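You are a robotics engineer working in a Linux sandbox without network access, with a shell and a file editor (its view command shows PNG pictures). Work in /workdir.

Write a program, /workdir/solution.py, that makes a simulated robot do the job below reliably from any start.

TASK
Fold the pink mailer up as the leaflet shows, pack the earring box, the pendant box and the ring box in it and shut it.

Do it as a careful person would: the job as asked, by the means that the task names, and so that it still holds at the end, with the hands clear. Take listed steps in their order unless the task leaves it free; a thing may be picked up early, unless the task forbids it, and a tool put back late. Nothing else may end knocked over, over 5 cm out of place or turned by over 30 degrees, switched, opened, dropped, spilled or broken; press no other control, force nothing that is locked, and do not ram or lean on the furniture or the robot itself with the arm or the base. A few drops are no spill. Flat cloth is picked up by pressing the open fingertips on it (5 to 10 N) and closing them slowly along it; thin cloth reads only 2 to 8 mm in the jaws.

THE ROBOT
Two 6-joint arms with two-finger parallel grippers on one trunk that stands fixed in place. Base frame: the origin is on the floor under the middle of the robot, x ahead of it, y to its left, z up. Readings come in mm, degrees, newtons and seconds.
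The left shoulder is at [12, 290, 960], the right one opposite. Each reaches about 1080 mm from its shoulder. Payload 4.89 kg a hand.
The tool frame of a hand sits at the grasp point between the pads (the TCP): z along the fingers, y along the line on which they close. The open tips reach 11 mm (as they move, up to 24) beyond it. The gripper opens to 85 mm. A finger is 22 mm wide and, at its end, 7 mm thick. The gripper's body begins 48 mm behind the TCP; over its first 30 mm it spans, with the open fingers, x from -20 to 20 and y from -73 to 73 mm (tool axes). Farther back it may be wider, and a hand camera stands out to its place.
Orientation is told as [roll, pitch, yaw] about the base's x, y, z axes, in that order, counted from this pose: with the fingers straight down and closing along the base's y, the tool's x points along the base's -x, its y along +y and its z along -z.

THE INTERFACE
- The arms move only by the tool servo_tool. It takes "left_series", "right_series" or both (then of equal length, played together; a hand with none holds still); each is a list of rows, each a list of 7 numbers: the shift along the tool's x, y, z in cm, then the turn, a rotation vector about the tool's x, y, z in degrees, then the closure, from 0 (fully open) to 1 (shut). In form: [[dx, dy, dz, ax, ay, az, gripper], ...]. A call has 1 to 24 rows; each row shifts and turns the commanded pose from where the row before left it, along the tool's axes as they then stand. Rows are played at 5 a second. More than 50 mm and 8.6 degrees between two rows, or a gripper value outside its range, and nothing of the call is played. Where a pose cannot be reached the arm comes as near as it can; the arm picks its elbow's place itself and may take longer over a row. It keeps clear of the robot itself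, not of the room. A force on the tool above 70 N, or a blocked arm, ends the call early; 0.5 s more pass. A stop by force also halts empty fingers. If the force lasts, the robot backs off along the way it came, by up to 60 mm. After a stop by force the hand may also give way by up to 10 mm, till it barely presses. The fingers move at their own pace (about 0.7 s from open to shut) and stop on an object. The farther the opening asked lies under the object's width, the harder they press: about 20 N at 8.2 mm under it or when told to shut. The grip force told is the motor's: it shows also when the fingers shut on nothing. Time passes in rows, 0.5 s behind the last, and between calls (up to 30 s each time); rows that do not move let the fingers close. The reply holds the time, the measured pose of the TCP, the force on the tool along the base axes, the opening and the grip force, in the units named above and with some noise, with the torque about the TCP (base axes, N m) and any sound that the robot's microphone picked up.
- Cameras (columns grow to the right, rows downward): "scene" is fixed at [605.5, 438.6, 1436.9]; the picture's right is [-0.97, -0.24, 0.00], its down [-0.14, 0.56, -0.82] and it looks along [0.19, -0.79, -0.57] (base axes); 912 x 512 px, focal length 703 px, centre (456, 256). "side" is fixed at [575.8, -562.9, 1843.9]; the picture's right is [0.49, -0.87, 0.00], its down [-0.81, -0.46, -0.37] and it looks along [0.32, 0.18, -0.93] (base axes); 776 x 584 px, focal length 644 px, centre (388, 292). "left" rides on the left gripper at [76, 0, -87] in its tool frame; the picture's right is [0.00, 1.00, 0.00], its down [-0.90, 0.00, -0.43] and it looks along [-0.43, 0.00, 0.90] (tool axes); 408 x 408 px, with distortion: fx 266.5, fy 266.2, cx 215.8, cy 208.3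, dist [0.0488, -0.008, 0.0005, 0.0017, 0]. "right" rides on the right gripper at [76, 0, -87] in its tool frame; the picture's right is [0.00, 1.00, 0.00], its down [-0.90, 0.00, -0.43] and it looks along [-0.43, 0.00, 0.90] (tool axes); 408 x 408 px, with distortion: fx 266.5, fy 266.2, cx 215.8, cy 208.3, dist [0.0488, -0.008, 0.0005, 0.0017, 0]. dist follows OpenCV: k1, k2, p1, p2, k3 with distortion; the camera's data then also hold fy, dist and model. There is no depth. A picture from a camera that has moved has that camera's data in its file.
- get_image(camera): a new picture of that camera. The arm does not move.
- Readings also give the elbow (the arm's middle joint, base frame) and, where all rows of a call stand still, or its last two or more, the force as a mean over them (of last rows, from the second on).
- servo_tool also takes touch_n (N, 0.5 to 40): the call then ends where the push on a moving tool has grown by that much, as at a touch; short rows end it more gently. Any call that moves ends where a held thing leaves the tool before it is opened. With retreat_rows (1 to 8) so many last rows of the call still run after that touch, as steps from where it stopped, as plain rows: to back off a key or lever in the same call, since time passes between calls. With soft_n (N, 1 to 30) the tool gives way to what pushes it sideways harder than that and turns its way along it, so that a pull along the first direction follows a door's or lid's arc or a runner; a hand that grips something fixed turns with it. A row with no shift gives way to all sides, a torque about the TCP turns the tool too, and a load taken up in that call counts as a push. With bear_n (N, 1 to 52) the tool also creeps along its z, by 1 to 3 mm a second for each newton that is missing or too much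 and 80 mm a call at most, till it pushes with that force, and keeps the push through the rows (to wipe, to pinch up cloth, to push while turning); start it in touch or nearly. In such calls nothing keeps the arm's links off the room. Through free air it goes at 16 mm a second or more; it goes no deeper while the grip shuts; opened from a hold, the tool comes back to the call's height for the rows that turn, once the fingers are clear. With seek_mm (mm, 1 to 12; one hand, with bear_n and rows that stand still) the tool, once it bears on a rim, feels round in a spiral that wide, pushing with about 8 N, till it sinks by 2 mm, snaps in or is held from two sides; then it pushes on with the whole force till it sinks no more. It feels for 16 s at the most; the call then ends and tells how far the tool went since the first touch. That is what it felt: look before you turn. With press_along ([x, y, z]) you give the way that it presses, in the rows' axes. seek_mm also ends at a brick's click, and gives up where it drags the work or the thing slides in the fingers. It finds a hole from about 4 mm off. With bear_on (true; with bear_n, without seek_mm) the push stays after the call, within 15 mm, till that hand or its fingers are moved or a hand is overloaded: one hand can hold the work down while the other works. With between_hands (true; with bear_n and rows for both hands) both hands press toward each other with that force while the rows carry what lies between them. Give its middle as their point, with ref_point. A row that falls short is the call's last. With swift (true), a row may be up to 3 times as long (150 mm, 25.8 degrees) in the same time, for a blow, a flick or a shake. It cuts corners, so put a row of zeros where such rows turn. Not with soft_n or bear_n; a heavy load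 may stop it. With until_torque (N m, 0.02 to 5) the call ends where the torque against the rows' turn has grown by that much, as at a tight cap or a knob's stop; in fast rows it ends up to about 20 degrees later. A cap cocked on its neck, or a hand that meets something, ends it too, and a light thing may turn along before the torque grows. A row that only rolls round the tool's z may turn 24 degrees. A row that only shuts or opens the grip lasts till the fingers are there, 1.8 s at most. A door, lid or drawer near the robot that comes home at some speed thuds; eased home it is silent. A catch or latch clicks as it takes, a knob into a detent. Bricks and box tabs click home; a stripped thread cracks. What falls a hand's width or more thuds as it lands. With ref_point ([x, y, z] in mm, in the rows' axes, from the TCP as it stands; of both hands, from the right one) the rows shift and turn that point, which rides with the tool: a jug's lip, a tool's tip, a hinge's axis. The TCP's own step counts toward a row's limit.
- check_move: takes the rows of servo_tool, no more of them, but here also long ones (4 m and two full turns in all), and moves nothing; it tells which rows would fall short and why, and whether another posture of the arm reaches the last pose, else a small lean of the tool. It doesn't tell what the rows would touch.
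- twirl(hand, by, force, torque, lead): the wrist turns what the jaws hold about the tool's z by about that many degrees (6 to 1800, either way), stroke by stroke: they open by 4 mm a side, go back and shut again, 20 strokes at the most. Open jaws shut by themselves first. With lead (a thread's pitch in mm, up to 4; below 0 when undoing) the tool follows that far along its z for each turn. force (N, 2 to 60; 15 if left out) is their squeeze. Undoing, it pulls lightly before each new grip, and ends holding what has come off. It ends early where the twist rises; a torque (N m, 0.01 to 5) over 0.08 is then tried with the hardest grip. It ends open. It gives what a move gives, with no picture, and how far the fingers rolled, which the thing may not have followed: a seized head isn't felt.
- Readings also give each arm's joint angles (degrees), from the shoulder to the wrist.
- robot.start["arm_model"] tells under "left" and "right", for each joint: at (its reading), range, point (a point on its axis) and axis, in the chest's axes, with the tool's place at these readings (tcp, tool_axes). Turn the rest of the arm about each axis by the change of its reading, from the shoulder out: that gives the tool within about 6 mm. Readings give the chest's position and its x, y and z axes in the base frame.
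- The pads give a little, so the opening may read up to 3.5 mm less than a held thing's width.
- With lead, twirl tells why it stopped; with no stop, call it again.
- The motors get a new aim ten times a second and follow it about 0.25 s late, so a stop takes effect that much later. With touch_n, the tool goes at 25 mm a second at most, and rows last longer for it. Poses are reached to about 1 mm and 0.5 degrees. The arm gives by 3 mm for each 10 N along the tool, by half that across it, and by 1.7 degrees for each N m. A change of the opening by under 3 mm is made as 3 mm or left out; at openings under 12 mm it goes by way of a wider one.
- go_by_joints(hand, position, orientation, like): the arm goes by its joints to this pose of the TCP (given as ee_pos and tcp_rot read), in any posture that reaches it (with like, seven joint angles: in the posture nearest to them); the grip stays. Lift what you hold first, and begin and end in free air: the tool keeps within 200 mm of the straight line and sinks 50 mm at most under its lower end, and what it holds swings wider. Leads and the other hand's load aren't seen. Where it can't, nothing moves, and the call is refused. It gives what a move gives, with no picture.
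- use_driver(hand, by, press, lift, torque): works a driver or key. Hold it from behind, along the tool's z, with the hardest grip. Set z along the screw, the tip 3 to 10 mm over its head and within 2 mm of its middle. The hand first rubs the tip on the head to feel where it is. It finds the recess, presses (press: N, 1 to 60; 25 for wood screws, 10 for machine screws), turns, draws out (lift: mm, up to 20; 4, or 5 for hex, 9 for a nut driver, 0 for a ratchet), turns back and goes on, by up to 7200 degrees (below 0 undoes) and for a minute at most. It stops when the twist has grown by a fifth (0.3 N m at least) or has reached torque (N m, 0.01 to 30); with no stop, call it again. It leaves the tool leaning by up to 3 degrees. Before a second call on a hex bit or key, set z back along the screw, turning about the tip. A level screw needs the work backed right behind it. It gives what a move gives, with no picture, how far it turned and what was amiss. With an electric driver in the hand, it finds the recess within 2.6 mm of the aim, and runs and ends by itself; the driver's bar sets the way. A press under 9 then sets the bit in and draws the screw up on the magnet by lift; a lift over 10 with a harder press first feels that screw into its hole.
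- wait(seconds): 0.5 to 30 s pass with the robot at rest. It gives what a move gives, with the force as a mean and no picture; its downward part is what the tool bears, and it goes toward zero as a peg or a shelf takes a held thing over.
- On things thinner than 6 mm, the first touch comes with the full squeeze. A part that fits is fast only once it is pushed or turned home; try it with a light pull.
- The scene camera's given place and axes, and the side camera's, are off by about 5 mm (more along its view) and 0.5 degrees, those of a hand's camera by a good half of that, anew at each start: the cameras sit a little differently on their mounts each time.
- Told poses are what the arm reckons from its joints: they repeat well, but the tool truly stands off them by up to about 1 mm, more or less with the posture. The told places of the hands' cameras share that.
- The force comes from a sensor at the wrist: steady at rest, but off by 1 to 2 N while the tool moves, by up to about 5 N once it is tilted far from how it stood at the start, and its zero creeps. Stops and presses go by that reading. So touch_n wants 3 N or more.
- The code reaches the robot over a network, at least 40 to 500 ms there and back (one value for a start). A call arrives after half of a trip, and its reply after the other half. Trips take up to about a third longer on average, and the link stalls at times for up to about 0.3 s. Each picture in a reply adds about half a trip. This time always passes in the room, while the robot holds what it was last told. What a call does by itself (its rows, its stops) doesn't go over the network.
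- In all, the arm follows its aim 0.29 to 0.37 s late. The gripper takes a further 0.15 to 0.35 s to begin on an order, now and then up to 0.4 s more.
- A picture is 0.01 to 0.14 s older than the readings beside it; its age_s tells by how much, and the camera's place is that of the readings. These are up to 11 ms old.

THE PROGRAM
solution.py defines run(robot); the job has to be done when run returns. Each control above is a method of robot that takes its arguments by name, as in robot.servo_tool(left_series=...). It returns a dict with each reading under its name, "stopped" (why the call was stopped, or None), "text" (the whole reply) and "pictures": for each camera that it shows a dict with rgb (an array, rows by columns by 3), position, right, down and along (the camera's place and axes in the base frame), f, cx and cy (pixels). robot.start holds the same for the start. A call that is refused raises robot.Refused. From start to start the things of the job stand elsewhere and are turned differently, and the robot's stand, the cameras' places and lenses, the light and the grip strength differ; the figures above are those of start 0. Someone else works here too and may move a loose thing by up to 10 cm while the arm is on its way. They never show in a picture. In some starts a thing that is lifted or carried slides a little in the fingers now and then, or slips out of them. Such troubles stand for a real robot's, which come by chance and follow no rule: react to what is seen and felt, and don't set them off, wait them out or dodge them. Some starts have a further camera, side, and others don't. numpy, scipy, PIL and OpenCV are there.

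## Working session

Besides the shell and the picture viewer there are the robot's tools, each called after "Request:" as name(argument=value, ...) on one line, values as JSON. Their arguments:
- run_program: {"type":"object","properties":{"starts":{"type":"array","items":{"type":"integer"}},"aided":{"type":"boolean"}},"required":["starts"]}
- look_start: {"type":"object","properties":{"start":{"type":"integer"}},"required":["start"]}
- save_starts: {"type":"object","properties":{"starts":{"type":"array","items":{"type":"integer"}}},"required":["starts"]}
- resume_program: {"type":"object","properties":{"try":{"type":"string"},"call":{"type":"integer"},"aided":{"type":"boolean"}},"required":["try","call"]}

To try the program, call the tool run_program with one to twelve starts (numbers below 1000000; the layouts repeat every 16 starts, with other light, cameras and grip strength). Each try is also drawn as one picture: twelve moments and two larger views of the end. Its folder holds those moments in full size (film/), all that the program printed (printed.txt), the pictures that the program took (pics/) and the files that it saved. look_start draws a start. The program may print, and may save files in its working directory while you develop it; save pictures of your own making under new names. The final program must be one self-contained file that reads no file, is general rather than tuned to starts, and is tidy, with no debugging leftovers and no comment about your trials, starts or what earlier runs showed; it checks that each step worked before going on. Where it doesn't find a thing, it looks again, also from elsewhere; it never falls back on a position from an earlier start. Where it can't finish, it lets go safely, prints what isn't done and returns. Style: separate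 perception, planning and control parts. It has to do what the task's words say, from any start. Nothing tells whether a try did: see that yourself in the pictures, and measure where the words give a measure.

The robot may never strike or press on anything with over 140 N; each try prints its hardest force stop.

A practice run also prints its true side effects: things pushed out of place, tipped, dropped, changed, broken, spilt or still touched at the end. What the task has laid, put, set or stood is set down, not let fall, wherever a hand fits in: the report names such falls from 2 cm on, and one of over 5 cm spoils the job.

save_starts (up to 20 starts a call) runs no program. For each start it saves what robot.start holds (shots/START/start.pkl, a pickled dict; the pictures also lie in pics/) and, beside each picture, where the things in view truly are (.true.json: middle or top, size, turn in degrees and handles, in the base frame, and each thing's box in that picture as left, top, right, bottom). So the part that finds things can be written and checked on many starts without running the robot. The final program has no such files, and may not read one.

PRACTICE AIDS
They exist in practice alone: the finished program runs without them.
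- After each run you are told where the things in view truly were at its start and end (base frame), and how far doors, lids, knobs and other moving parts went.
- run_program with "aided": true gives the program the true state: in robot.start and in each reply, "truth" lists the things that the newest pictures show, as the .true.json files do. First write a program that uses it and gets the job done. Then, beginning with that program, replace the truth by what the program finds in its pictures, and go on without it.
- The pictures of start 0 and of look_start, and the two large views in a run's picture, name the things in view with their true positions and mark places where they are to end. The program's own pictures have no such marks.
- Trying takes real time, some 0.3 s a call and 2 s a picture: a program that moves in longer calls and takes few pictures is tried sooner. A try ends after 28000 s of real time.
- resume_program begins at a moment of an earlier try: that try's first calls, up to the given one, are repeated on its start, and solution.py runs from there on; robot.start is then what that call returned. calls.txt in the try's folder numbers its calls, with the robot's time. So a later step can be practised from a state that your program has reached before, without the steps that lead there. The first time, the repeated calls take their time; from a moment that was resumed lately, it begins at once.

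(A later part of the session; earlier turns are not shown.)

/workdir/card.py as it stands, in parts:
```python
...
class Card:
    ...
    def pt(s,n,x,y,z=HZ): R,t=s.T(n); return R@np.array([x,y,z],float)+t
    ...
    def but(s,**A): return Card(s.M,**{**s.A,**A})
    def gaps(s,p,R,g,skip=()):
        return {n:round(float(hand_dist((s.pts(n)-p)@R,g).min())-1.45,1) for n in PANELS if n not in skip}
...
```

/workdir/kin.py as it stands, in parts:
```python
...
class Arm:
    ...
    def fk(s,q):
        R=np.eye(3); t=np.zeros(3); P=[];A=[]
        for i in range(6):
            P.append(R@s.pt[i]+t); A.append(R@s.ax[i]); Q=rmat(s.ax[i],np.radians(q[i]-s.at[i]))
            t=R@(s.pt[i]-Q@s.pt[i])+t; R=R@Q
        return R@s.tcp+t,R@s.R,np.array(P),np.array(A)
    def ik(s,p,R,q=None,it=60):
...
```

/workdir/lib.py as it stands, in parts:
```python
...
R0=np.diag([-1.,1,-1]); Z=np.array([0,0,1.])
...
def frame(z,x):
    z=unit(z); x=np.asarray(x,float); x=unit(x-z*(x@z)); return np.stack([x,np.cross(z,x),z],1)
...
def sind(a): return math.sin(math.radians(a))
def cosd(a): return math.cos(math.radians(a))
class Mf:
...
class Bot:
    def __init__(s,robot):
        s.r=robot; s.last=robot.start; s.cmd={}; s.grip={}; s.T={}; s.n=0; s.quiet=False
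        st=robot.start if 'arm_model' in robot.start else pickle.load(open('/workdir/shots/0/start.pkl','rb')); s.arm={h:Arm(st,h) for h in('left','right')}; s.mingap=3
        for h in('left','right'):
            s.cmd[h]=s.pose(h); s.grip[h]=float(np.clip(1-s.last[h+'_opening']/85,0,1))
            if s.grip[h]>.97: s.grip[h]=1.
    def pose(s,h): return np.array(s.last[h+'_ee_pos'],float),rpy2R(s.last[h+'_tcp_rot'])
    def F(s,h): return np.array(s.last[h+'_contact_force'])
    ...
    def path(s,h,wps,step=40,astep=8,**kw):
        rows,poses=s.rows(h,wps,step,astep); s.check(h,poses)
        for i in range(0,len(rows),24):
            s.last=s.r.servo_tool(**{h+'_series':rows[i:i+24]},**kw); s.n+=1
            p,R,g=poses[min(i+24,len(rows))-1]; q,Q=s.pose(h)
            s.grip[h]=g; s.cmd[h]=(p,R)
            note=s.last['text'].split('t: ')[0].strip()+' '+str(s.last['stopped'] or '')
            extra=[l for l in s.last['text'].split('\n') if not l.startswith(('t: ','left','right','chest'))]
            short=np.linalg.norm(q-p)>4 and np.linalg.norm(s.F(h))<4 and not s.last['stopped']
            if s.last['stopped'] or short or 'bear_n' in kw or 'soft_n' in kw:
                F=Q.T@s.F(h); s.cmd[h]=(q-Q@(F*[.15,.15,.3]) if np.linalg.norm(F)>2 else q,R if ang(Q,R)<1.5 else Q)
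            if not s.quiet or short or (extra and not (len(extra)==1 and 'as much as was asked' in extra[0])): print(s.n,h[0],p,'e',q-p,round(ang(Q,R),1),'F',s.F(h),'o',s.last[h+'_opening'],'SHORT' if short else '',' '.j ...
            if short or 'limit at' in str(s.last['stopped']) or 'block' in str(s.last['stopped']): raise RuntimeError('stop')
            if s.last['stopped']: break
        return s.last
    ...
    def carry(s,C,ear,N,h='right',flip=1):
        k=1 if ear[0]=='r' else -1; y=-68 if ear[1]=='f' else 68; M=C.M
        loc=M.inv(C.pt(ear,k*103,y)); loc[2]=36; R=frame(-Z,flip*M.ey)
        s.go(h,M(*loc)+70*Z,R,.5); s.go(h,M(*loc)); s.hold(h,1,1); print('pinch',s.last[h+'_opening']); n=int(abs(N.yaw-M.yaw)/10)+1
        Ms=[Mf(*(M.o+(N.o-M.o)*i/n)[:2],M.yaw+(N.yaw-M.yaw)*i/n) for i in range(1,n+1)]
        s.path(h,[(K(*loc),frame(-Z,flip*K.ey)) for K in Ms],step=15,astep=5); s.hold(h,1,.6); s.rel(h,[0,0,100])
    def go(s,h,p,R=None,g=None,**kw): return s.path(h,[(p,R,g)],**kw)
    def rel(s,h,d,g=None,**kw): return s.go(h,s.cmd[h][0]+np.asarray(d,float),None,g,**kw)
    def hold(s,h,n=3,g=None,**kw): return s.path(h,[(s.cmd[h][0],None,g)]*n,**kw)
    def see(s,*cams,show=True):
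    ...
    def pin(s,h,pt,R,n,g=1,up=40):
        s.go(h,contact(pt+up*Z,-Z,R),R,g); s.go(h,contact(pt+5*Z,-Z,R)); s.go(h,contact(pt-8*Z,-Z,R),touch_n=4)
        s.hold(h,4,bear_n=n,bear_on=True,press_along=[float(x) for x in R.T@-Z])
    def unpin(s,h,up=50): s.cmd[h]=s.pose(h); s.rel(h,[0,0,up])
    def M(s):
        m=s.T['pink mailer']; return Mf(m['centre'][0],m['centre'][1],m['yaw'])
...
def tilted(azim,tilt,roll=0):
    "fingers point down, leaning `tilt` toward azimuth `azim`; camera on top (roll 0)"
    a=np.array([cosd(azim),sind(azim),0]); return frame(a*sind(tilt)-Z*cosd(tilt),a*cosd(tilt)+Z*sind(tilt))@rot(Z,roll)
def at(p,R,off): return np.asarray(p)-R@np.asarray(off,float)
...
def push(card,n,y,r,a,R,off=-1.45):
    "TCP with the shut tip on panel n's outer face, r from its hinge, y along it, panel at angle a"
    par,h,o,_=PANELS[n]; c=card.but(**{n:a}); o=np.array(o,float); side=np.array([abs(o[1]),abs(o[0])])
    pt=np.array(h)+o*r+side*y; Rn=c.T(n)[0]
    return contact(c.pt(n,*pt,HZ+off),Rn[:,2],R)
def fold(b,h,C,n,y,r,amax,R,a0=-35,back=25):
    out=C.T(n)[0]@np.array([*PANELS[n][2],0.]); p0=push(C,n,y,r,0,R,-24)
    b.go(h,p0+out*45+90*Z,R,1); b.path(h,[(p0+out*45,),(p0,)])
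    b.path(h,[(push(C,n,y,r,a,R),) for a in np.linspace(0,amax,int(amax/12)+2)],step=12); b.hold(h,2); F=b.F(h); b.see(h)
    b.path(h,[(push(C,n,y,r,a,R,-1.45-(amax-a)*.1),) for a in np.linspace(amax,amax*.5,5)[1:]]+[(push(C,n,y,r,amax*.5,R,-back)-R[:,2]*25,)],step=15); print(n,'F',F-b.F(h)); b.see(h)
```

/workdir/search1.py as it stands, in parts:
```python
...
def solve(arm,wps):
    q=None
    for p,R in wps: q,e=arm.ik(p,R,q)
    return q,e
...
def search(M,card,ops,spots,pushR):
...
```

Request:
resume_program(try="004_start0", call=22, aided=true)

```text
start 0: the program crashed; ended at 123 s after 62 calls; force stops 0; side effects: none; picture: runs/017_start0/film.png
truly, at the start (base frame, mm): pink mailer middle [824.0, -364.0, 741.0], turned -86.0 degrees; earring box middle [960.0, -184.0, 750.0], turned 140.0 degrees; pink mailer inside top [828.0, -364.0, 743.0], turned -86.0 degrees; pendant box middle [887.0, -96.0, 749.0], turned 177.0 degrees; ring box middle [795.0, -104.0, 752.0], turned 12.0 degrees; polish jar middle [755.0, 15.0, 760.0], turned -90.0 degrees; cleaner bottle middle [755.0, -42.0, 773.0], turned -90.0 degrees; pink mailer front wall middle [751.0, -370.0, 741.0], turned to 0.0 degrees (shut 90.0, open 0.0); pink mailer right front ear middle [760.0, -470.0, 741.0], turned to -0.0 degrees (shut 90.0, open 0.0); pink mailer left front ear middle [744.0, -269.0, 741.0], turned to -0.0 degrees (shut 90.0, open 0.0); wax stick middle [813.0, 15.0, 763.0], turned -90.0 degrees; ear back tin middle [817.0, -42.0, 760.0], turned -90.0 degrees; dusting brush middle [865.0, 15.0, 772.0], turned -90.0 degrees; pink mailer right outer wall middle [832.0, -472.0, 741.0], turned to -0.0 degrees (shut 90.0, open 0.0); pink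 mailer left outer wall middle [815.0, -257.0, 741.0], turned to -0.0 degrees (shut 90.0, open 0.0); pink mailer right wall top middle [834.0, -499.0, 741.0], turned to -0.0 degrees (shut 90.0, open 0.0)
truly, at the end (base frame, mm): pink mailer middle [744.0, -293.0, 741.0], turned 180.0 degrees; earring box middle [960.0, -184.0, 750.0], turned 140.0 degrees; pendant box middle [887.0, -96.0, 749.0], turned 177.0 degrees; ring box middle [795.0, -104.0, 752.0], turned 12.0 degrees; pink mailer right inner wall middle [604.0, -293.0, 795.0], turned to 1.4 degrees (shut 90.0, open 0.0); pink mailer front wall middle [744.0, -221.0, 742.0], turned to 0.4 degrees (shut 90.0, open 0.0); pink mailer right wall top middle [623.0, -293.0, 776.0], turned to 1.4 degrees (shut 90.0, open 0.0); pink mailer left front ear middle [845.0, -222.0, 742.0], turned to 0.1 degrees (shut 90.0, open 0.0); pink mailer left outer wall middle [852.0, -294.0, 742.0], turned to 0.1 degrees (shut 90.0, open 0.0); pink mailer left wall top middle [879.0, -294.0, 742.0], turned to 0.2 degrees (shut 90.0, open 0.0); pink mailer right outer wall middle [643.0, -293.0, 758.0], turned to 42.3 degrees (shut 90.0, open 0.0); pink mailer back wall middle [744.0, -367.0, 742.0], turned to 0.0 degrees (shut 90.0, open 0.0); pink mailer right front ear middle [664.0, -222.0, 763.0], turned to 89.1 degrees (shut 90.0, open 0.0); pink mailer left back ear middle [845.0, -365.0, 742.0], turned to 0.1 degrees (shut 90.0, open 0.0); pink mailer left inner wall middle [906.0, -294.0, 742.0], turned to 0.2 degrees (shut 90.0, open 0.0); pink mailer right back ear middle [664.0, -365.0, 762.0], turned to 89.6 degrees (shut 90.0, open 0.0)
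truly, parts that move: pink mailer front wall turns from 90 (shut) to 0 (open) degrees: 0 at the start, 0 to 0.4 on the way, 0.4 at the end; pink mailer right front ear turns from 90 (shut) to 0 (open) degrees: -0 at the start, -0 to 164.8 on the way, 89.1 at the end; pink mailer left front ear turns from 90 (shut) to 0 (open) degrees: -0 at the start, -0 to 0.5 on the way, 0.1 at the end; pink mailer right outer wall turns from 90 (shut) to 0 (open) degrees: -0 at the start, -0.1 to 84.5 on the way, 42.3 at the end; pink mailer left outer wall turns from 90 (shut) to 0 (open) degrees: -0 at the start, -0 to 0.2 on the way, 0.1 at the end; pink mailer right wall top turns from 90 (shut) to 0 (open) degrees: -0 at the start, -1 to 7 on the way, 1.4 at the end; pink mailer back wall turns from 90 (shut) to 0 (open) degrees: 0 at the start, 0 to 0 on the way, 0 at the end; pink mailer left wall top turns from 90 (shut) to 0 (open) degrees: -0 at the start, -0 to 0.4 on the way, 0.2 at the end
1 SEE [767.0, -352.0, 741.0] -89.0 0 
drag F [ 1.1  3.8 11.6]
10 SEE [798.0, -355.0, 742.0] -173.0 0 
drag F [ 2.8 -1.9  7.9]
18 SEE [747.0, -312.0, 742.0] -176.0 0 
drag F [ 1.3 -3.7 10.5]
26 SEE [743.0, -295.0, 742.0] 180.0 0 
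drag F [ 0.5 -4.8 10.7]
34 SEE [743.0, -293.0, 742.0] 180.0 0 
held 40
45 SEE [744.0, -293.0, 741.0] 180.0 0 rfe=165
rfe F [-0.3 -0.4  1.9]
47 SEE [744.0, -293.0, 741.0] 180.0 0 rfe=89
52 SEE [744.0, -294.0, 741.0] 180.0 0 rbe=165
rbe F [-0.9 -1.4  0.6]
54 SEE [744.0, -294.0, 741.0] 180.0 0 rbe=90
ears 54
59 SEE [744.0, -294.0, 741.0] 180.0 0 rbe=90 rfe=89 riw=6 row=84 rwt=7
row F [-2.1  0.9 -0.2]
61 SEE [744.0, -294.0, 741.0] 180.0 0 rfe=89 row=42
62 l [ 787.2 -259.1  817.7] e [ -0.5  -0.1 -18.4] 1.2 F [-0.5  1.4  1. ] o 0.0 SHORT 
Traceback (most recent call last):
  File "solution.py", line 21, in run
    b.unpin('left'); b.go('left',[600,50,950],tilted(-70,0,180)); b.see('side'); print('P1 done',b.n)
    ~~~~~~~^^^^^^^^
  File "/workdir/lib.py", line 105, in unpin
    def unpin(s,h,up=50): s.cmd[h]=s.pose(h); s.rel(h,[0,0,up])
                                              ~~~~~^^^^^^^^^^^^
  File "/workdir/lib.py", line 85, in rel
    def rel(s,h,d,g=None,**kw): return s.go(h,s.cmd[h][0]+np.asarray(d,float),None,g,**kw)
                                       ~~~~^^^^^^^^^^^^^^^^^^^^^^^^^^^^^^^^^^^^^^^^^^^^^^^
  File "/workdir/lib.py", line 84, in go
    def go(s,h,p,R=None,g=None,**kw): return s.path(h,[(p,R,g)],**kw)
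                                             ~~~~~~^^^^^^^^^^^^^^^^^^
  File "/workdir/lib.py", line 57, in path
    if short or 'limit at' in str(s.last['stopped']) or 'block' in str(s.last['stopped']): raise RuntimeError('stop')
                                                                                           ^^^^^^^^^^^^^^^^^^^^^^^^^^
RuntimeError: stop
```

```bash
cd /workdir; python - <<'E'
s=open('lib.py').read()
s=s.replace("def unpin(s,h,up=50): s.cmd[h]=s.pose(h); s.rel(h,[0,0,up])","""def unpin(s,h,up=60):
        s.cmd[h]=s.pose(h); s.lax=True; s.rel(h,[0,0,up]); s.lax=False; s.cmd[h]=s.pose(h)""")
s=s.replace("short=np.linalg.norm(q-p)>4","short=not s.lax and np.linalg.norm(q-p)>4").replace("s.quiet=False","s.quiet=False; s.lax=False")
s+='''
def wrap(a): return (a+180)%360-180
'''
open('lib.py','w').write(s)
E
tail -3 runs/017_start0/calls.txt
cat > solution.py <<'E'
import sys,os; sys.path.insert(0,'/workdir')
from lib import *
def run(robot):
    b=Bot(robot); b.quiet=True; b.see('side')
    LH=lambda: b.go('left',[600,50,950],tilted(-70,0,180))
    LH(); b.go('right',[560,-380,900]); b.go('right',[650,-360,920],R0)
    C=Card(b.M(),rfe=90,rbe=90)
    b.carry(C,'rbe',Mf(820,-350,180),flip=-1); b.see('side'); C=Card(b.M(),rfe=90,rbe=90)
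    b.carry(C,'rbe',Mf(850,-350,90),flip=-1); b.see('side','right'); M=b.M(); C=Card(M,rfe=90,rbe=90)
    b.go('right',[560,-420,900],R0,1)
    b.go('left',[650,-150,950])
    b.pin('left',M(45,115,3),tilted(-70,35,180),30)
    fold(b,'right',C,'tf',-25,31,172,tilted(10,45,180))
    b.unpin('left'); LH(); b.go('right',[560,-380,900]); b.go('right',[650,-360,920],R0); b.see('side'); print('P2 done',b.n)
    C=Card(b.M(),rfe=90,rbe=90)
    b.carry(C,'rbe',Mf(710,-350,25),flip=-1); b.see('side','right'); M=b.M(); C=Card(M,rfe=90,rbe=90)
    b.go('right',[760,-420,950]); b.go('right',[560,-480,950],R0,1); b.see('side'); print('P3 placed',b.n)
E
```

```text
82 121.5 s servo_tool
83 121.5 s get_image
84 122.7 s servo_tool
```

Request:
resume_program(try="017_start0", call=84, aided=true)

```text
start 0: the program crashed; ended at 148 s after 14 calls; force stops 0; side effects: mailer right back ear is still touched; picture: runs/018_start0/film.png
truly, at the start (base frame, mm): pink mailer middle [824.0, -364.0, 741.0], turned -86.0 degrees; earring box middle [960.0, -184.0, 750.0], turned 140.0 degrees; pink mailer inside top [828.0, -364.0, 743.0], turned -86.0 degrees; pendant box middle [887.0, -96.0, 749.0], turned 177.0 degrees; ring box middle [795.0, -104.0, 752.0], turned 12.0 degrees; polish jar middle [755.0, 15.0, 760.0], turned -90.0 degrees; cleaner bottle middle [755.0, -42.0, 773.0], turned -90.0 degrees; pink mailer front wall middle [751.0, -370.0, 741.0], turned to 0.0 degrees (shut 90.0, open 0.0); pink mailer right front ear middle [760.0, -470.0, 741.0], turned to -0.0 degrees (shut 90.0, open 0.0); pink mailer left front ear middle [744.0, -269.0, 741.0], turned to -0.0 degrees (shut 90.0, open 0.0); wax stick middle [813.0, 15.0, 763.0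], turned -90.0 degrees; ear back tin middle [817.0, -42.0, 760.0], turned -90.0 degrees; dusting brush middle [865.0, 15.0, 772.0], turned -90.0 degrees; pink mailer right outer wall middle [832.0, -472.0, 741.0], turned to -0.0 degrees (shut 90.0, open 0.0); pink mailer left outer wall middle [815.0, -257.0, 741.0], turned to -0.0 degrees (shut 90.0, open 0.0); pink mailer right wall top middle [834.0, -499.0, 741.0], turned to -0.0 degrees (shut 90.0, open 0.0)
truly, at the end (base frame, mm): pink mailer middle [818.0, -349.0, 741.0], turned 180.0 degrees; earring box middle [960.0, -184.0, 750.0], turned 140.0 degrees; pink mailer inside top [818.0, -353.0, 743.0], turned 180.0 degrees; pendant box middle [887.0, -96.0, 749.0], turned 177.0 degrees; ring box middle [795.0, -104.0, 752.0], turned 12.0 degrees; pink mailer right back ear middle [738.0, -421.0, 762.0], turned to 90.1 degrees (shut 90.0, open 0.0); pink mailer right outer wall middle [717.0, -349.0, 758.0], turned to 41.9 degrees (shut 90.0, open 0.0); pink mailer right wall top middle [696.0, -349.0, 776.0], turned to 1.3 degrees (shut 90.0, open 0.0); pink mailer right lid wing middle [729.0, -495.0, 742.0], turned to 0.1 degrees (shut 90.0, open 0.0); pink mailer back wall middle [818.0, -423.0, 741.0], turned to -0.0 degrees (shut 90.0, open 0.0); pink mailer right inner wall middle [677.0, -349.0, 795.0], turned to 1.4 degrees (shut 90.0, open 0.0); pink mailer lid middle [818.0, -494.0, 742.0], turned to 0.1 degrees (shut 90.0, open 0.0); pink mailer right front ear middle [738.0, -278.0, 763.0], turned to 89.0 degrees (shut 90.0, open 0.0); pink mailer front wall middle [818.0, -277.0, 742.0], turned to 0.4 degrees (shut 90.0, open 0.0); pink mailer tuck flap middle [818.0, -562.0, 742.0], turned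 to -0.0 degrees (shut 90.0, open 0.0); pink mailer left back ear middle [919.0, -421.0, 742.0], turned to 0.1 degrees (shut 90.0, open 0.0)
truly, parts that move: pink mailer front wall turns from 90 (shut) to 0 (open) degrees: 0 at the start, 0 to 0.4 on the way, 0.4 at the end; pink mailer right front ear turns from 90 (shut) to 0 (open) degrees: -0 at the start, -0 to 164.8 on the way, 89 at the end; pink mailer left front ear turns from 90 (shut) to 0 (open) degrees: -0 at the start, -0 to 0.5 on the way, 0.1 at the end; pink mailer right outer wall turns from 90 (shut) to 0 (open) degrees: -0 at the start, -0.1 to 84.5 on the way, 41.9 at the end; pink mailer left outer wall turns from 90 (shut) to 0 (open) degrees: -0 at the start, -0 to 0.2 on the way, 0.1 at the end; pink mailer right wall top turns from 90 (shut) to 0 (open) degrees: -0 at the start, -1 to 7 on the way, 1.3 at the end; pink mailer back wall turns from 90 (shut) to 0 (open) degrees: 0 at the start, 0 to 0 on the way, -0 at the end; pink mailer left wall top turns from 90 (shut) to 0 (open) degrees: -0 at the start, -0 to 0.4 on the way, 0.2 at the end
1 SEE [744.0, -293.0, 741.0] 180.0 0 rfe=89 row=42
pinch 2.8
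11 SEE [819.0, -349.0, 741.0] 180.0 0 rbe=90 rfe=89 row=42
pinch 2.8
Traceback (most recent call last):
  File "solution.py", line 9, in run
    b.carry(C,'rbe',Mf(850,-350,90),flip=-1); b.see('side','right'); M=b.M(); C=Card(M,rfe=90,rbe=90)
    ~~~~~~~^^^^^^^^^^^^^^^^^^^^^^^^^^^^^^^^^
  File "/workdir/lib.py", line 83, in carry
    s.path(h,[(K(*loc),frame(-Z,flip*K.ey)) for K in Ms],step=15,astep=5); s.hold(h,1,.6); s.rel(h,[0,0,100])
    ~~~~~~^^^^^^^^^^^^^^^^^^^^^^^^^^^^^^^^^^^^^^^^^^^^^^^^^^^^^^^^^^^^^^^
  File "/workdir/lib.py", line 46, in path
    rows,poses=s.rows(h,wps,step,astep); s.check(h,poses)
                                         ~~~~~~~^^^^^^^^^
  File "/workdir/lib.py", line 65, in check
    if e>2: raise RuntimeError(f'IK {h} row {i} {p} {q} {e}')
            ^^^^^^^^^^^^^^^^^^^^^^^^^^^^^^^^^^^^^^^^^^^^^^^^^
RuntimeError: IK right row 18 [ 774.6 -275.3  776. ] [  0.9  45.9  81.5 127.4  90.  175. ] 7.193882169623824
```

```bash
cd /workdir; python - <<'E'
s=open('lib.py').read()
s=s.replace("""    def go(s,h,p""","""    def solve(s,h,p,R):
        A=s.arm[h]; best=None
        for j in(0,-120,120):
            q=A.at.copy(); q[5]=j; q,e=A.ik(np.asarray(p,float),R,q)
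            if e<1: return q
    def fly(s,h,p,R=None,g=None,**kw):
        p0,Ra=s.cmd[h]; R=Ra if R is None else R; p=np.asarray(p,float); q0=s.q(h); q1=s.solve(h,p,R)
        if q1 is None: raise RuntimeError(f'no IK {h} {p}')
        n=int(abs(q1-q0)[3:].max()/40)+1
        return s.path(h,[(p0+(p-p0)*i/n,s.arm[h].fk(q0+(q1-q0)*i/n)[1] if i<n else R,g) for i in range(1,n+1)],**kw)
    def go(s,h,p""",1)
s=s.replace("""loc[2]=36; R=frame(-Z,flip*M.ey)
        s.go(h,M(*loc)+70*Z,R,.5)""","""loc[2]=36
        def j6(f):
            q=[s.solve(h,K(*loc),frame(-Z,f*K.ey)) for K in(M,N)]
            return 999 if q[0] is None or q[1] is None or abs(q[0][5]-q[1][5])>abs(N.yaw-M.yaw)+60 else max(abs(q[0][5]),abs(q[1][5]))
        flip=min((1,-1),key=j6); R=frame(-Z,flip*M.ey)
        s.fly(h,M(*loc)+70*Z,R,.5)""")
open('lib.py','w').write(s)
E
cat > solution.py <<'E'
import sys,os; sys.path.insert(0,'/workdir')
from lib import *
def run(robot):
    b=Bot(robot); b.quiet=True; b.see('side')
    LH=lambda: b.go('left',[600,50,950],tilted(-70,0,180))
    C=Card(b.M(),rfe=90,rbe=90)
    b.carry(C,'rbe',Mf(850,-350,90)); b.see('side','right'); M=b.M(); C=Card(M,rfe=90,rbe=90)
    b.fly('right',[560,-420,900],R0,1)
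    b.go('left',[650,-150,950])
    b.pin('left',M(45,115,3),tilted(-70,35,180),30)
    fold(b,'right',C,'tf',-25,31,172,tilted(10,45,180))
    b.unpin('left'); LH(); b.go('right',[560,-380,900]); b.go('right',[650,-360,920],R0); b.see('side'); print('P2 done',b.n)
    C=Card(b.M(),rfe=90,rbe=90)
    b.carry(C,'rbe',Mf(710,-350,25)); b.see('side','right'); M=b.M(); C=Card(M,rfe=90,rbe=90)
    b.go('right',[760,-420,950]); b.fly('right',[560,-480,950],R0,1); b.see('side'); print('P3 placed',b.n)
E
cat > search2.py <<'E'
from search1 import *
M=Mf(710,-350,25); C=Card(M,rfe=90,rbe=90,row=42,tf=92)
for n,y,az in (('lfe',-70,30),('lbe',70,10),('lbe',70,25),('lbe',70,40)):
    R=tilted(az,45,180)
    print(n,az,[ {k:v for k,v in C.but(**{n:max(a,0)}).gaps(push(C,n,y,33,a,R),R,1).items() if v<4 and k!=n} for a in (-30,0,20,90,165)])
    search(M,C,[(n,y,33,165,R)],[(10,35),(35,30),(40,0),(50,40)],R)
E
python search2.py
```

```text
lfe 30 [{'low': -0.9, 'lwt': 1.6, 'liw': -1.6}, {'low': 3.2}, {}, {}, {}]
(60, 5.7, (10, 35), -90, 30, 0, array([ 35.,  75.,  33., 127.,  66., 129.]))
(60, 5.7, (10, 35), -90, 30, 180, array([ 35.,  75.,  33., 127.,  66., -51.]))
(60, 7.3, (10, 35), -75, 30, 0, array([ 36.,  72.,  41., 137.,  72., 145.]))
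(60, 7.3, (10, 35), -75, 30, 180, array([ 36.,  72.,  41., 137.,  72., -35.]))
(60, 5.3, (10, 35), -75, 45, 0, array([ 34.,  71.,  53., 161.,  62., 148.]))
(60, 8.0, (10, 35), -60, 30, 0, array([ 38.,  71.,  44., 143.,  79., 161.]))
lbe 10 [{}, {}, {}, {}, {}]
(np.float64(58.0), 6.5, (35, 30), -75, 30, -90, array([  35.,   74.,   36.,  134.,   71., -126.]))
(np.float64(56.0), 4.4, (40, 0), -75, 45, -90, array([  33.,   78.,   37.,  152.,   62., -122.]))
(np.float64(48.0), 8.8, (35, 30), -90, 30, 0, array([ 34.,  79.,  26., 122.,  65., 127.]))
(np.float64(48.0), 8.8, (35, 30), -90, 30, 180, array([ 34.,  79.,  26., 122.,  65., -53.]))
(np.float64(44.0), 4.8, (50, 40), -45, 30, 0, array([ 38.,  72.,  42., 144.,  86., 174.]))
(np.float64(44.0), 4.8, (50, 40), -45, 30, 180, array([ 38.,  72.,  42., 144.,  86.,  -6.]))
lbe 25 [{'low': -4.2, 'lwt': -2.4, 'liw': -5.0}, {'low': 1.4, 'lwt': 3.2, 'liw': 1.3}, {'low': 3.9}, {}, {}]
(60, 6.5, (35, 30), -75, 30, -90, array([  35.,   74.,   36.,  134.,   71., -126.]))
(np.float64(59.0), 4.4, (40, 0), -75, 45, -90, array([  33.,   78.,   37.,  152.,   62., -122.]))
(np.float64(49.0), 8.8, (35, 30), -90, 30, 0, array([ 34.,  79.,  26., 122.,  65., 127.]))
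(np.float64(49.0), 8.8, (35, 30), -90, 30, 180, array([ 34.,  79.,  26., 122.,  65., -53.]))
(np.float64(44.0), 7.2, (35, 30), -60, 30, -90, array([  37.,   73.,   40.,  141.,   79., -110.]))
(np.float64(42.0), 8.1, (40, 0), -75, 45, 0, array([ 33.,  79.,  36., 152.,  62., 148.]))
lbe 40 [{'low': -10.0, 'lwt': -10.7, 'liw': -11.2}, {'low': -4.7, 'lwt': -4.9, 'liw': -4.4}, {'low': -0.3, 'lwt': 1.9, 'liw': 3.2}, {}, {}]
(60, 6.5, (35, 30), -75, 30, -90, array([  35.,   74.,   36.,  134.,   71., -126.]))
(60, 4.4, (40, 0), -75, 45, -90, array([  33.,   78.,   37.,  152.,   62., -122.]))
(np.float64(48.0), 8.8, (35, 30), -90, 30, 0, array([ 34.,  79.,  26., 122.,  65., 127.]))
(np.float64(48.0), 8.8, (35, 30), -90, 30, 180, array([ 34.,  79.,  26., 122.,  65., -53.]))
(np.float64(47.0), 7.2, (35, 30), -60, 30, -90, array([  37.,   73.,   40.,  141.,   79., -110.]))
(np.float64(41.0), 8.1, (40, 0), -75, 45, 0, array([ 33.,  79.,  36., 152.,  62., 148.]))
```

Request:
resume_program(try="018_start0", call=95, aided=true)

```text
start 0: the program ran to its end; ended at 211 s after 39 calls; force stops 0; side effects: none; picture: runs/019_start0/film.png
truly, at the start (base frame, mm): pink mailer middle [824.0, -364.0, 741.0], turned -86.0 degrees; earring box middle [960.0, -184.0, 750.0], turned 140.0 degrees; pink mailer inside top [828.0, -364.0, 743.0], turned -86.0 degrees; pendant box middle [887.0, -96.0, 749.0], turned 177.0 degrees; ring box middle [795.0, -104.0, 752.0], turned 12.0 degrees; polish jar middle [755.0, 15.0, 760.0], turned -90.0 degrees; cleaner bottle middle [755.0, -42.0, 773.0], turned -90.0 degrees; pink mailer front wall middle [751.0, -370.0, 741.0], turned to 0.0 degrees (shut 90.0, open 0.0); pink mailer right front ear middle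 [760.0, -470.0, 741.0], turned to -0.0 degrees (shut 90.0, open 0.0); pink mailer left front ear middle [744.0, -269.0, 741.0], turned to -0.0 degrees (shut 90.0, open 0.0); wax stick middle [813.0, 15.0, 763.0], turned -90.0 degrees; ear back tin middle [817.0, -42.0, 760.0], turned -90.0 degrees; dusting brush middle [865.0, 15.0, 772.0], turned -90.0 degrees; pink mailer right outer wall middle [832.0, -472.0, 741.0], turned to -0.0 degrees (shut 90.0, open 0.0); pink mailer left outer wall middle [815.0, -257.0, 741.0], turned to -0.0 degrees (shut 90.0, open 0.0); pink mailer right wall top middle [834.0, -499.0, 741.0], turned to -0.0 degrees (shut 90.0, open 0.0)
truly, at the end (base frame, mm): pink mailer middle [712.0, -348.0, 742.0], turned 25.0 degrees; earring box middle [960.0, -184.0, 750.0], turned 140.0 degrees; pink mailer inside top [710.0, -344.0, 743.0], turned 25.0 degrees; pendant box middle [887.0, -96.0, 749.0], turned 177.0 degrees; ring box middle [795.0, -104.0, 752.0], turned 12.0 degrees; pink mailer left inner wall middle [566.0, -416.0, 742.0], turned to 0.1 degrees (shut 90.0, open 0.0); pink mailer left wall top middle [590.0, -405.0, 741.0], turned to 0.2 degrees (shut 90.0, open 0.0); pink mailer left front ear middle [651.0, -456.0, 742.0], turned to 0.1 degrees (shut 90.0, open 0.0); pink mailer left outer wall middle [614.0, -393.0, 741.0], turned to -0.0 degrees (shut 90.0, open 0.0); polish jar middle [755.0, 15.0, 760.0], turned -90.0 degrees; cleaner bottle middle [755.0, -42.0, 773.0], turned -90.0 degrees; pink mailer left back ear middle [590.0, -326.0, 742.0], turned to 0.1 degrees (shut 90.0, open 0.0); pink mailer front wall middle [743.0, -414.0, 742.0], turned to 0.4 degrees (shut 90.0, open 0.0); wax stick middle [813.0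, 15.0, 763.0], turned -90.0 degrees; pink mailer tuck flap middle [631.0, -175.0, 762.0], turned to 91.2 degrees (shut 90.0, open 0.0); ear back tin middle [817.0, -42.0, 760.0], turned -90.0 degrees
truly, parts that move: pink mailer front wall turns from 90 (shut) to 0 (open) degrees: 0 at the start, 0 to 0.4 on the way, 0.4 at the end; pink mailer right front ear turns from 90 (shut) to 0 (open) degrees: -0 at the start, -0 to 89.1 on the way, 88.8 at the end; pink mailer left front ear turns from 90 (shut) to 0 (open) degrees: -0 at the start, -0 to 0.1 on the way, 0.1 at the end; pink mailer right outer wall turns from 90 (shut) to 0 (open) degrees: -0 at the start, -0 to 42.3 on the way, 41.5 at the end; pink mailer left outer wall turns from 90 (shut) to 0 (open) degrees: -0 at the start, -0 to 0.1 on the way, -0 at the end; pink mailer right wall top turns from 90 (shut) to 0 (open) degrees: -0 at the start, -0 to 1.4 on the way, 1.3 at the end; pink mailer right inner wall turns from 90 (shut) to 0 (open) degrees: 1.4 at the start, 1.3 to 1.4 on the way, 1.3 at the end; pink mailer left wall top turns from 90 (shut) to 0 (open) degrees: 0.2 at the start, 0.2 to 0.2 on the way, 0.2 at the end
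1 SEE [819.0, -349.0, 741.0] 180.0 0 rbe=90 rfe=89 row=42
pinch 2.8
10 SEE [850.0, -348.0, 742.0] 90.0 0 rbe=90 rfe=89 row=42
21 SEE [853.0, -345.0, 742.0] 92.0 0 rbe=90 rfe=89 row=42 tf=168
tf F [-2.6  1.7  4.2]
23 SEE [853.0, -345.0, 742.0] 92.0 0 rbe=90 rfe=89 row=42 tf=91
28 SEE [853.0, -345.0, 742.0] 92.0 0 rbe=90 tf=91
P2 done 28
pinch 2.8
36 SEE [712.0, -348.0, 742.0] 25.0 0 rbe=90 rfe=89 row=42 tf=91
39 SEE [712.0, -348.0, 742.0] 25.0 0 tf=91
P3 placed 39
```

```bash
cd /workdir; cat >> lib.py <<'E'
def raise_wall(b,h,C,ear,lean0,lean1,amax=91):
    "pinch an upright ear and swing its wall up"
    M=C.M; k=1 if ear[0]=='r' else -1; s=-1 if ear[1]=='f' else 1; w=ear[1]+'w'; a0=C.A.get(w,0)
    def pose(a,flip):
        l=lean0+(lean1-lean0)*a/amax; z=-Z*cosd(l)+M.ey*s*sind(l)
        return C.but(**{w:a,ear:90}).pt(ear,k*(80.5+35),s*(49+32))+z*-5,frame(z,flip*M.ey)
    def j6(f):
        q=[b.solve(h,*pose(a,f)) for a in(0,amax)]
        return 999 if q[0] is None or q[1] is None else max(abs(q[0][5]),abs(q[1][5]))
    f=min((1,-1),key=j6); p,R=pose(a0,f)
    b.fly(h,p-R[:,2]*60+30*Z,R,.7); b.path(h,[(p-R[:,2]*60,),(p,)]); b.hold(h,1,1); print('pinch',b.last[h+'_opening'])
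    b.path(h,[pose(a,f) for a in np.linspace(a0,amax,19)[1:]]); b.hold(h,2); print('F',b.F(h)); b.see('side',h)
    b.path(h,[pose(a,f) for a in np.linspace(amax,55,6)[1:]]); b.hold(h,1,.7); p,R=b.cmd[h]; b.go(h,p-R[:,2]*60+40*Z); b.see('side',h)
E
cat > solution.py <<'E'
import sys,os; sys.path.insert(0,'/workdir')
from lib import *
def run(robot):
    b=Bot(robot); b.quiet=True; b.see('side'); M=b.M(); C=Card(M)
    LH=lambda: b.fly('left',[600,50,950],tilted(-70,0,180))
    b.go('left',[650,-150,950])
    b.pin('left',M(30,30,3),tilted(-75,35,180),30)
    fold(b,'right',C,'lfe',-70,33,170,tilted(42,45,180))
    fold(b,'right',C,'lbe',70,33,170,tilted(10,45,180))
    fold(b,'right',C,'low',0,85,95,tilted(25,45,180))
    b.unpin('left'); LH(); b.go('right',[560,-420,900]); b.go('right',[650,-400,920],R0); b.see('side'); print('P3 done',b.n)
    E=dict(rfe=90,rbe=90,lfe=90,lbe=90)
    b.carry(Card(b.M(),**E),'rfe',Mf(760,-390,0)); b.see('side')
    b.carry(Card(b.M(),**E),'rfe',Mf(700,-330,-90)); b.see('side','right'); M=b.M(); C=Card(M,**E); print('P4',b.n)
    b.go('right',[650,-480,950]); b.go('left',[650,-150,950])
    b.pin('left',M(-5,-5,3),tilted(-70,35,180),30); print('P4 held',b.n)
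    raise_wall(b,'right',C,'rfe',45,-40); print('front',b.n)
    raise_wall(b,'right',C,'rbe',45,-35); print('back',b.n)
E
tail -1 runs/019_start0/calls.txt
```

```text
134 211.1 s get_image
```

Request:
resume_program(try="019_start0", call=134, aided=true)

```text
start 0: the program ran to its end; ended at 339 s after 78 calls; force stops 0; side effects: mailer is still touched; picture: runs/020_start0/film.png
truly, at the start (base frame, mm): pink mailer middle [824.0, -364.0, 741.0], turned -86.0 degrees; earring box middle [960.0, -184.0, 750.0], turned 140.0 degrees; pink mailer inside top [828.0, -364.0, 743.0], turned -86.0 degrees; pendant box middle [887.0, -96.0, 749.0], turned 177.0 degrees; ring box middle [795.0, -104.0, 752.0], turned 12.0 degrees; polish jar middle [755.0, 15.0, 760.0], turned -90.0 degrees; cleaner bottle middle [755.0, -42.0, 773.0], turned -90.0 degrees; pink mailer front wall middle [751.0, -370.0, 741.0], turned to 0.0 degrees (shut 90.0, open 0.0); pink mailer right front ear middle [760.0, -470.0, 741.0], turned to -0.0 degrees (shut 90.0, open 0.0); pink mailer left front ear middle [744.0, -269.0, 741.0], turned to -0.0 degrees (shut 90.0, open 0.0); wax stick middle [813.0, 15.0, 763.0], turned -90.0 degrees; ear back tin middle [817.0, -42.0, 760.0], turned -90.0 degrees; dusting brush middle [865.0, 15.0, 772.0], turned -90.0 degrees; pink mailer right outer wall middle [832.0, -472.0, 741.0], turned to -0.0 degrees (shut 90.0, open 0.0); pink mailer left outer wall middle [815.0, -257.0, 741.0], turned to -0.0 degrees (shut 90.0, open 0.0); pink mailer right wall top middle [834.0, -499.0, 741.0], turned to -0.0 degrees (shut 90.0, open 0.0)
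truly, at the end (base frame, mm): pink mailer middle [703.0, -330.0, 741.0], turned -90.0 degrees; earring box middle [960.0, -184.0, 750.0], turned 140.0 degrees; pink mailer inside top [707.0, -330.0, 743.0], turned -90.0 degrees; pendant box middle [887.0, -96.0, 749.0], turned 177.0 degrees; ring box middle [795.0, -104.0, 752.0], turned 12.0 degrees; pink mailer front wall middle [634.0, -331.0, 754.0], turned to 32.7 degrees (shut 90.0, open 0.0); pink mailer back wall middle [773.0, -330.0, 755.0], turned to 32.6 degrees (shut 90.0, open 0.0); pink mailer left front ear middle [646.0, -251.0, 771.0], turned to 91.0 degrees (shut 90.0, open 0.0); pink mailer left outer wall middle [703.0, -228.0, 757.0], turned to 39.4 degrees (shut 90.0, open 0.0); pink mailer left back ear middle [760.0, -250.0, 771.0], turned to 90.8 degrees (shut 90.0, open 0.0); pink mailer right front ear middle [647.0, -411.0, 771.0], turned to 89.0 degrees (shut 90.0, open 0.0); pink mailer right back ear middle [761.0, -410.0, 771.0], turned to 89.6 degrees (shut 90.0, open 0.0); pink mailer right outer wall middle [704.0, -432.0, 757.0], turned to 40.1 degrees (shut 90.0, open 0.0); pink mailer left wall top middle [703.0, -207.0, 774.0], turned to 0.6 degrees (shut 90.0, open 0.0); pink mailer right inner wall middle [704.0, -473.0, 793.0], turned to 1.2 degrees (shut 90.0, open 0.0); pink mailer right wall top middle [704.0, -453.0, 775.0], turned to 1.1 degrees (shut 90.0, open 0.0)
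truly, parts that move: pink mailer front wall turns from 90 (shut) to 0 (open) degrees: 0 at the start, -0.2 to 63.8 on the way, 32.7 at the end; pink mailer right front ear turns from 90 (shut) to 0 (open) degrees: -0 at the start, -0 to 90.4 on the way, 89 at the end; pink mailer left front ear turns from 90 (shut) to 0 (open) degrees: -0 at the start, -0 to 168.2 on the way, 91 at the end; pink mailer right outer wall turns from 90 (shut) to 0 (open) degrees: -0 at the start, -0 to 41.9 on the way, 40.1 at the end; pink mailer left outer wall turns from 90 (shut) to 0 (open) degrees: -0 at the start, -0 to 89.8 on the way, 39.4 at the end; pink mailer right wall top turns from 90 (shut) to 0 (open) degrees: -0 at the start, -0 to 1.3 on the way, 1.1 at the end; pink mailer right back ear turns from 90 (shut) to 0 (open) degrees: 89.7 at the start, 88.6 to 90.1 on the way, 89.6 at the end; pink mailer right inner wall turns from 90 (shut) to 0 (open) degrees: 1.4 at the start, 1.2 to 1.4 on the way, 1.2 at the end
1 SEE [712.0, -348.0, 742.0] 25.0 0 tf=91
11 SEE [713.0, -349.0, 741.0] 25.0 0 lfe=168 rbe=90 rfe=89 row=42
lfe F [-0.8 -0.1  1.1]
13 SEE [713.0, -349.0, 741.0] 25.0 0 lfe=91 rbe=90 rfe=89 row=42
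18 SEE [713.0, -349.0, 741.0] 25.0 0 lbe=168 rbe=90 rfe=89 row=42
lbe F [-0.2  0.5  1. ]
20 SEE [713.0, -349.0, 741.0] 25.0 0 lbe=91 rbe=90 row=42
25 SEE [713.0, -349.0, 741.0] 25.0 0 lbe=91 lfe=91 liw=6 low=90 lwt=7 rbe=90 row=42
low F [-0.9 -0.5  0.8]
27 SEE [713.0, -349.0, 741.0] 25.0 0 lbe=91 low=47 rbe=90 rfe=89 row=42
32 SEE [713.0, -349.0, 742.0] 25.0 0 lbe=91 lfe=91 low=47 rbe=90 rfe=89 row=42
P3 done 32
pinch 2.8
39 SEE [760.0, -390.0, 742.0] 0.0 0 lfe=91 low=46 rbe=90 rfe=89 row=42
pinch 2.8
48 SEE [699.0, -330.0, 742.0] -90.0 0 lbe=91 lfe=91 low=44 rbe=89 rfe=89 row=41
P4 48
P4 held 54
pinch 2.8
F [-5.7 -4.8 12.5]
61 SEE [707.0, -328.0, 741.0] -86.0 0 fw=64 lbe=91 lfe=91 low=39 rbe=89 rfe=87 row=41
66 SEE [702.0, -330.0, 741.0] -90.0 0 fw=33 lbe=91 lfe=91 low=39 rbe=89 rfe=89 row=40
front 66
pinch 3.1
F [16.7 -8.   7.8]
73 SEE [699.0, -331.0, 741.0] -93.0 0 bw=70 fw=33 lbe=91 lfe=91 low=39 rbe=89 rfe=89 row=40
78 SEE [703.0, -330.0, 741.0] -90.0 0 bw=33 fw=33 lbe=91 lfe=91 low=39 rbe=90 rfe=89 row=40
back 78
```

```bash
cd /workdir; ls runs/020_start0/pics | grep png | tail -12; python -c "
import cv2,numpy as np,glob
f=sorted(glob.glob('runs/020_start0/pics/*.png'))[-8:]
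S=[cv2.resize(cv2.imread(x)[250:530,200:480],(408,408)) for x in f if 'side' in x]; R=[cv2.imread(x) for x in f if 'right' in x]
cv2.imwrite('pics/a.png',np.vstack([np.hstack(S),np.hstack(R)]))
"; tail -28 runs/020_start0/calls.txt | tr '\n' ';'
```

```text
205_side.png
213_side.png
222_side.png
223_right.png
236_side.png
237_right.png
242_side.png
243_right.png
249_side.png
250_right.png
255_side.png
256_right.png
185 301.8 s servo_tool;186 302.7 s servo_tool;187 304.0 s servo_tool;188 305.6 s servo_tool;189 307.6 s servo_tool;190 309.9 s servo_tool;191 311.5 s servo_tool;192 315.9 s servo_tool;193 317.1 s servo_tool;194 317.1 s get_image;195 317.3 s get_image;196 319.1 s servo_tool;197 321.1 s servo_tool;198 322.5 s servo_tool;199 322.6 s get_image;200 322.7 s get_image;201 324.7 s servo_tool;202 326.1 s servo_tool;203 327.7 s servo_tool;204 332.1 s servo_tool;205 333.3 s servo_tool;206 333.4 s get_image;207 333.5 s get_image;208 335.4 s servo_tool;209 337.6 s servo_tool;210 339.0 s servo_tool;211 339.1 s get_image;212 339.2 s get_image;
```

View /workdir/pics/a.png

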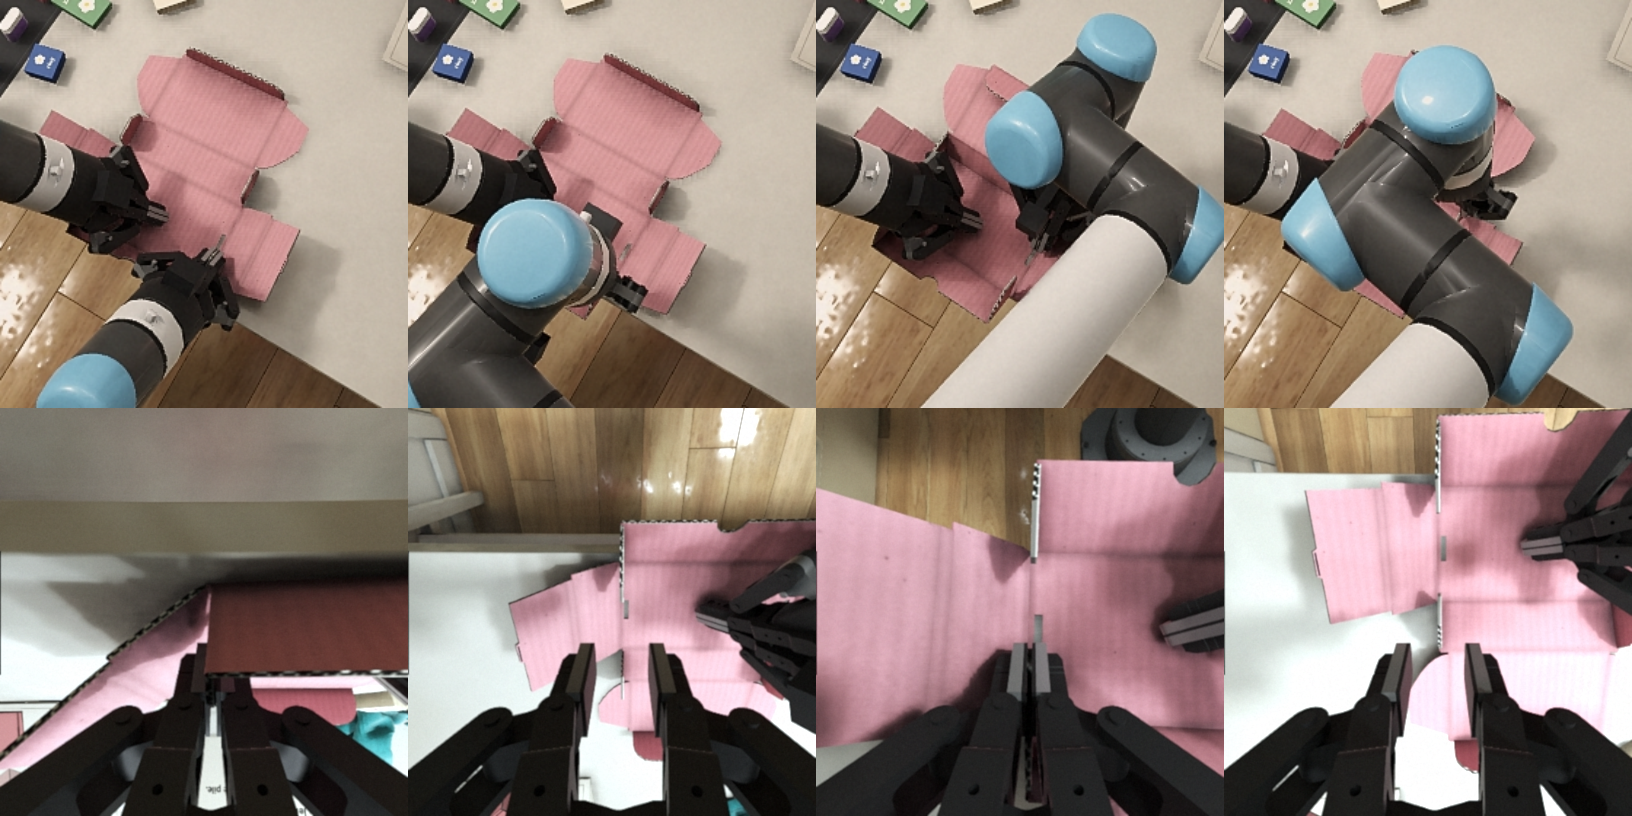

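```bash
cd /workdir; cat > solution.py <<'E'
import sys,os; sys.path.insert(0,'/workdir')
from lib import *
def run(robot):
    b=Bot(robot); b.quiet=True; b.see('side','right'); M=b.M()
    E=dict(rfe=90,rbe=90,lfe=90,lbe=90); C=Card(M,**E)
    raise_wall(b,'right',C,'rfe',-48,40,amax=92); print('front',b.n)
    raise_wall(b,'right',C,'rbe',-45,35,amax=92); print('back',b.n)
    b.unpin('left',100); b.fly('left',[620,-50,950]); b.see('side'); M=b.M(); print('free',b.n)
E
```

```text
(no output)
```

Request:
resume_program(try="020_start0", call=188, aided=true)

```text
start 0: the program crashed; ended at 324 s after 14 calls; force stops 0; side effects: mailer is still touched; picture: runs/021_start0/film.png
truly, at the start (base frame, mm): pink mailer middle [824.0, -364.0, 741.0], turned -86.0 degrees; earring box middle [960.0, -184.0, 750.0], turned 140.0 degrees; pink mailer inside top [828.0, -364.0, 743.0], turned -86.0 degrees; pendant box middle [887.0, -96.0, 749.0], turned 177.0 degrees; ring box middle [795.0, -104.0, 752.0], turned 12.0 degrees; polish jar middle [755.0, 15.0, 760.0], turned -90.0 degrees; cleaner bottle middle [755.0, -42.0, 773.0], turned -90.0 degrees; pink mailer front wall middle [751.0, -370.0, 741.0], turned to 0.0 degrees (shut 90.0, open 0.0); pink mailer right front ear middle [760.0, -470.0, 741.0], turned to -0.0 degrees (shut 90.0, open 0.0); pink mailer left front ear middle [744.0, -269.0, 741.0], turned to -0.0 degrees (shut 90.0, open 0.0); wax stick middle [813.0, 15.0, 763.0], turned -90.0 degrees; ear back tin middle [817.0, -42.0, 760.0], turned -90.0 degrees; dusting brush middle [865.0, 15.0, 772.0], turned -90.0 degrees; pink mailer right outer wall middle [832.0, -472.0, 741.0], turned to -0.0 degrees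 (shut 90.0, open 0.0); pink mailer left outer wall middle [815.0, -257.0, 741.0], turned to -0.0 degrees (shut 90.0, open 0.0); pink mailer right wall top middle [834.0, -499.0, 741.0], turned to -0.0 degrees (shut 90.0, open 0.0)
truly, at the end (base frame, mm): pink mailer middle [701.0, -331.0, 741.0], turned -89.0 degrees; earring box middle [960.0, -184.0, 750.0], turned 140.0 degrees; pink mailer inside top [705.0, -331.0, 743.0], turned -89.0 degrees; pendant box middle [887.0, -96.0, 749.0], turned 177.0 degrees; ring box middle [795.0, -104.0, 752.0], turned 12.0 degrees; pink mailer front wall middle [635.0, -332.0, 758.0], turned to 43.4 degrees (shut 90.0, open 0.0); pink mailer left front ear middle [649.0, -252.0, 772.0], turned to 91.1 degrees (shut 90.0, open 0.0); pink mailer back wall middle [774.0, -331.0, 742.0], turned to 0.0 degrees (shut 90.0, open 0.0); pink mailer left outer wall middle [700.0, -229.0, 757.0], turned to 39.7 degrees (shut 90.0, open 0.0); pink mailer right front ear middle [651.0, -412.0, 772.0], turned to 89.2 degrees (shut 90.0, open 0.0); pink mailer left back ear middle [772.0, -251.0, 762.0], turned to 90.9 degrees (shut 90.0, open 0.0); pink mailer right outer wall middle [702.0, -433.0, 757.0], turned to 41.3 degrees (shut 90.0, open 0.0); pink mailer left wall top middle [700.0, -208.0, 774.0], turned to 0.8 degrees (shut 90.0, open 0.0); pink mailer right back ear middle [773.0, -411.0, 762.0], turned to 89.4 degrees (shut 90.0, open 0.0); pink mailer right inner wall middle [702.0, -473.0, 794.0], turned to 1.2 degrees (shut 90.0, open 0.0); pink mailer right wall top middle [702.0, -453.0, 776.0], turned to 1.2 degrees (shut 90.0, open 0.0)
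truly, parts that move: pink mailer front wall turns from 90 (shut) to 0 (open) degrees: 0 at the start, -0.2 to 83.3 on the way, 43.4 at the end; pink mailer right front ear turns from 90 (shut) to 0 (open) degrees: -0 at the start, -0 to 90.4 on the way, 89.2 at the end; pink mailer left front ear turns from 90 (shut) to 0 (open) degrees: -0 at the start, -0 to 168.2 on the way, 91.1 at the end; pink mailer right outer wall turns from 90 (shut) to 0 (open) degrees: -0 at the start, -0 to 41.5 on the way, 41.3 at the end; pink mailer left outer wall turns from 90 (shut) to 0 (open) degrees: -0 at the start, -0 to 89.8 on the way, 39.7 at the end; pink mailer right wall top turns from 90 (shut) to 0 (open) degrees: -0 at the start, -0 to 1.3 on the way, 1.2 at the end; pink mailer left inner wall turns from 90 (shut) to 0 (open) degrees: 0.1 at the start, 0.1 to 5.8 on the way, 1 at the end; pink mailer left wall top turns from 90 (shut) to 0 (open) degrees: 0.2 at the start, 0.2 to 6.7 on the way, 0.8 at the end
2 SEE [699.0, -331.0, 741.0] -90.0 0 lbe=91 lfe=91 low=40 rbe=89 rfe=89 row=41
pinch 3.1
F [-7.4 -1.8 11.7]
9 SEE [701.0, -331.0, 741.0] -89.0 0 fw=83 lbe=91 lfe=91 low=40 rbe=89 rfe=90 row=41
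14 SEE [701.0, -331.0, 741.0] -89.0 0 fw=43 lbe=91 lfe=91 low=40 rbe=89 rfe=89 row=41
front 14
Traceback (most recent call last):
  File "solution.py", line 7, in run
    raise_wall(b,'right',C,'rbe',-45,35,amax=92); print('back',b.n)
    ~~~~~~~~~~^^^^^^^^^^^^^^^^^^^^^^^^^^^^^^^^^^
  File "/workdir/lib.py", line 160, in raise_wall
    b.fly(h,p-R[:,2]*60+30*Z,R,.7); b.path(h,[(p-R[:,2]*60,),(p,)]); b.hold(h,1,1); print('pinch',b.last[h+'_opening'])
    ~~~~~^^^^^^^^^^^^^^^^^^^^^^^^^
  File "/workdir/lib.py", line 95, in fly
    if q1 is None: raise RuntimeError(f'no IK {h} {p}')
                   ^^^^^^^^^^^^^^^^^^^^^^^^^^^^^^^^^^^^
RuntimeError: no IK right [ 826.  -411.5  852.5]
```

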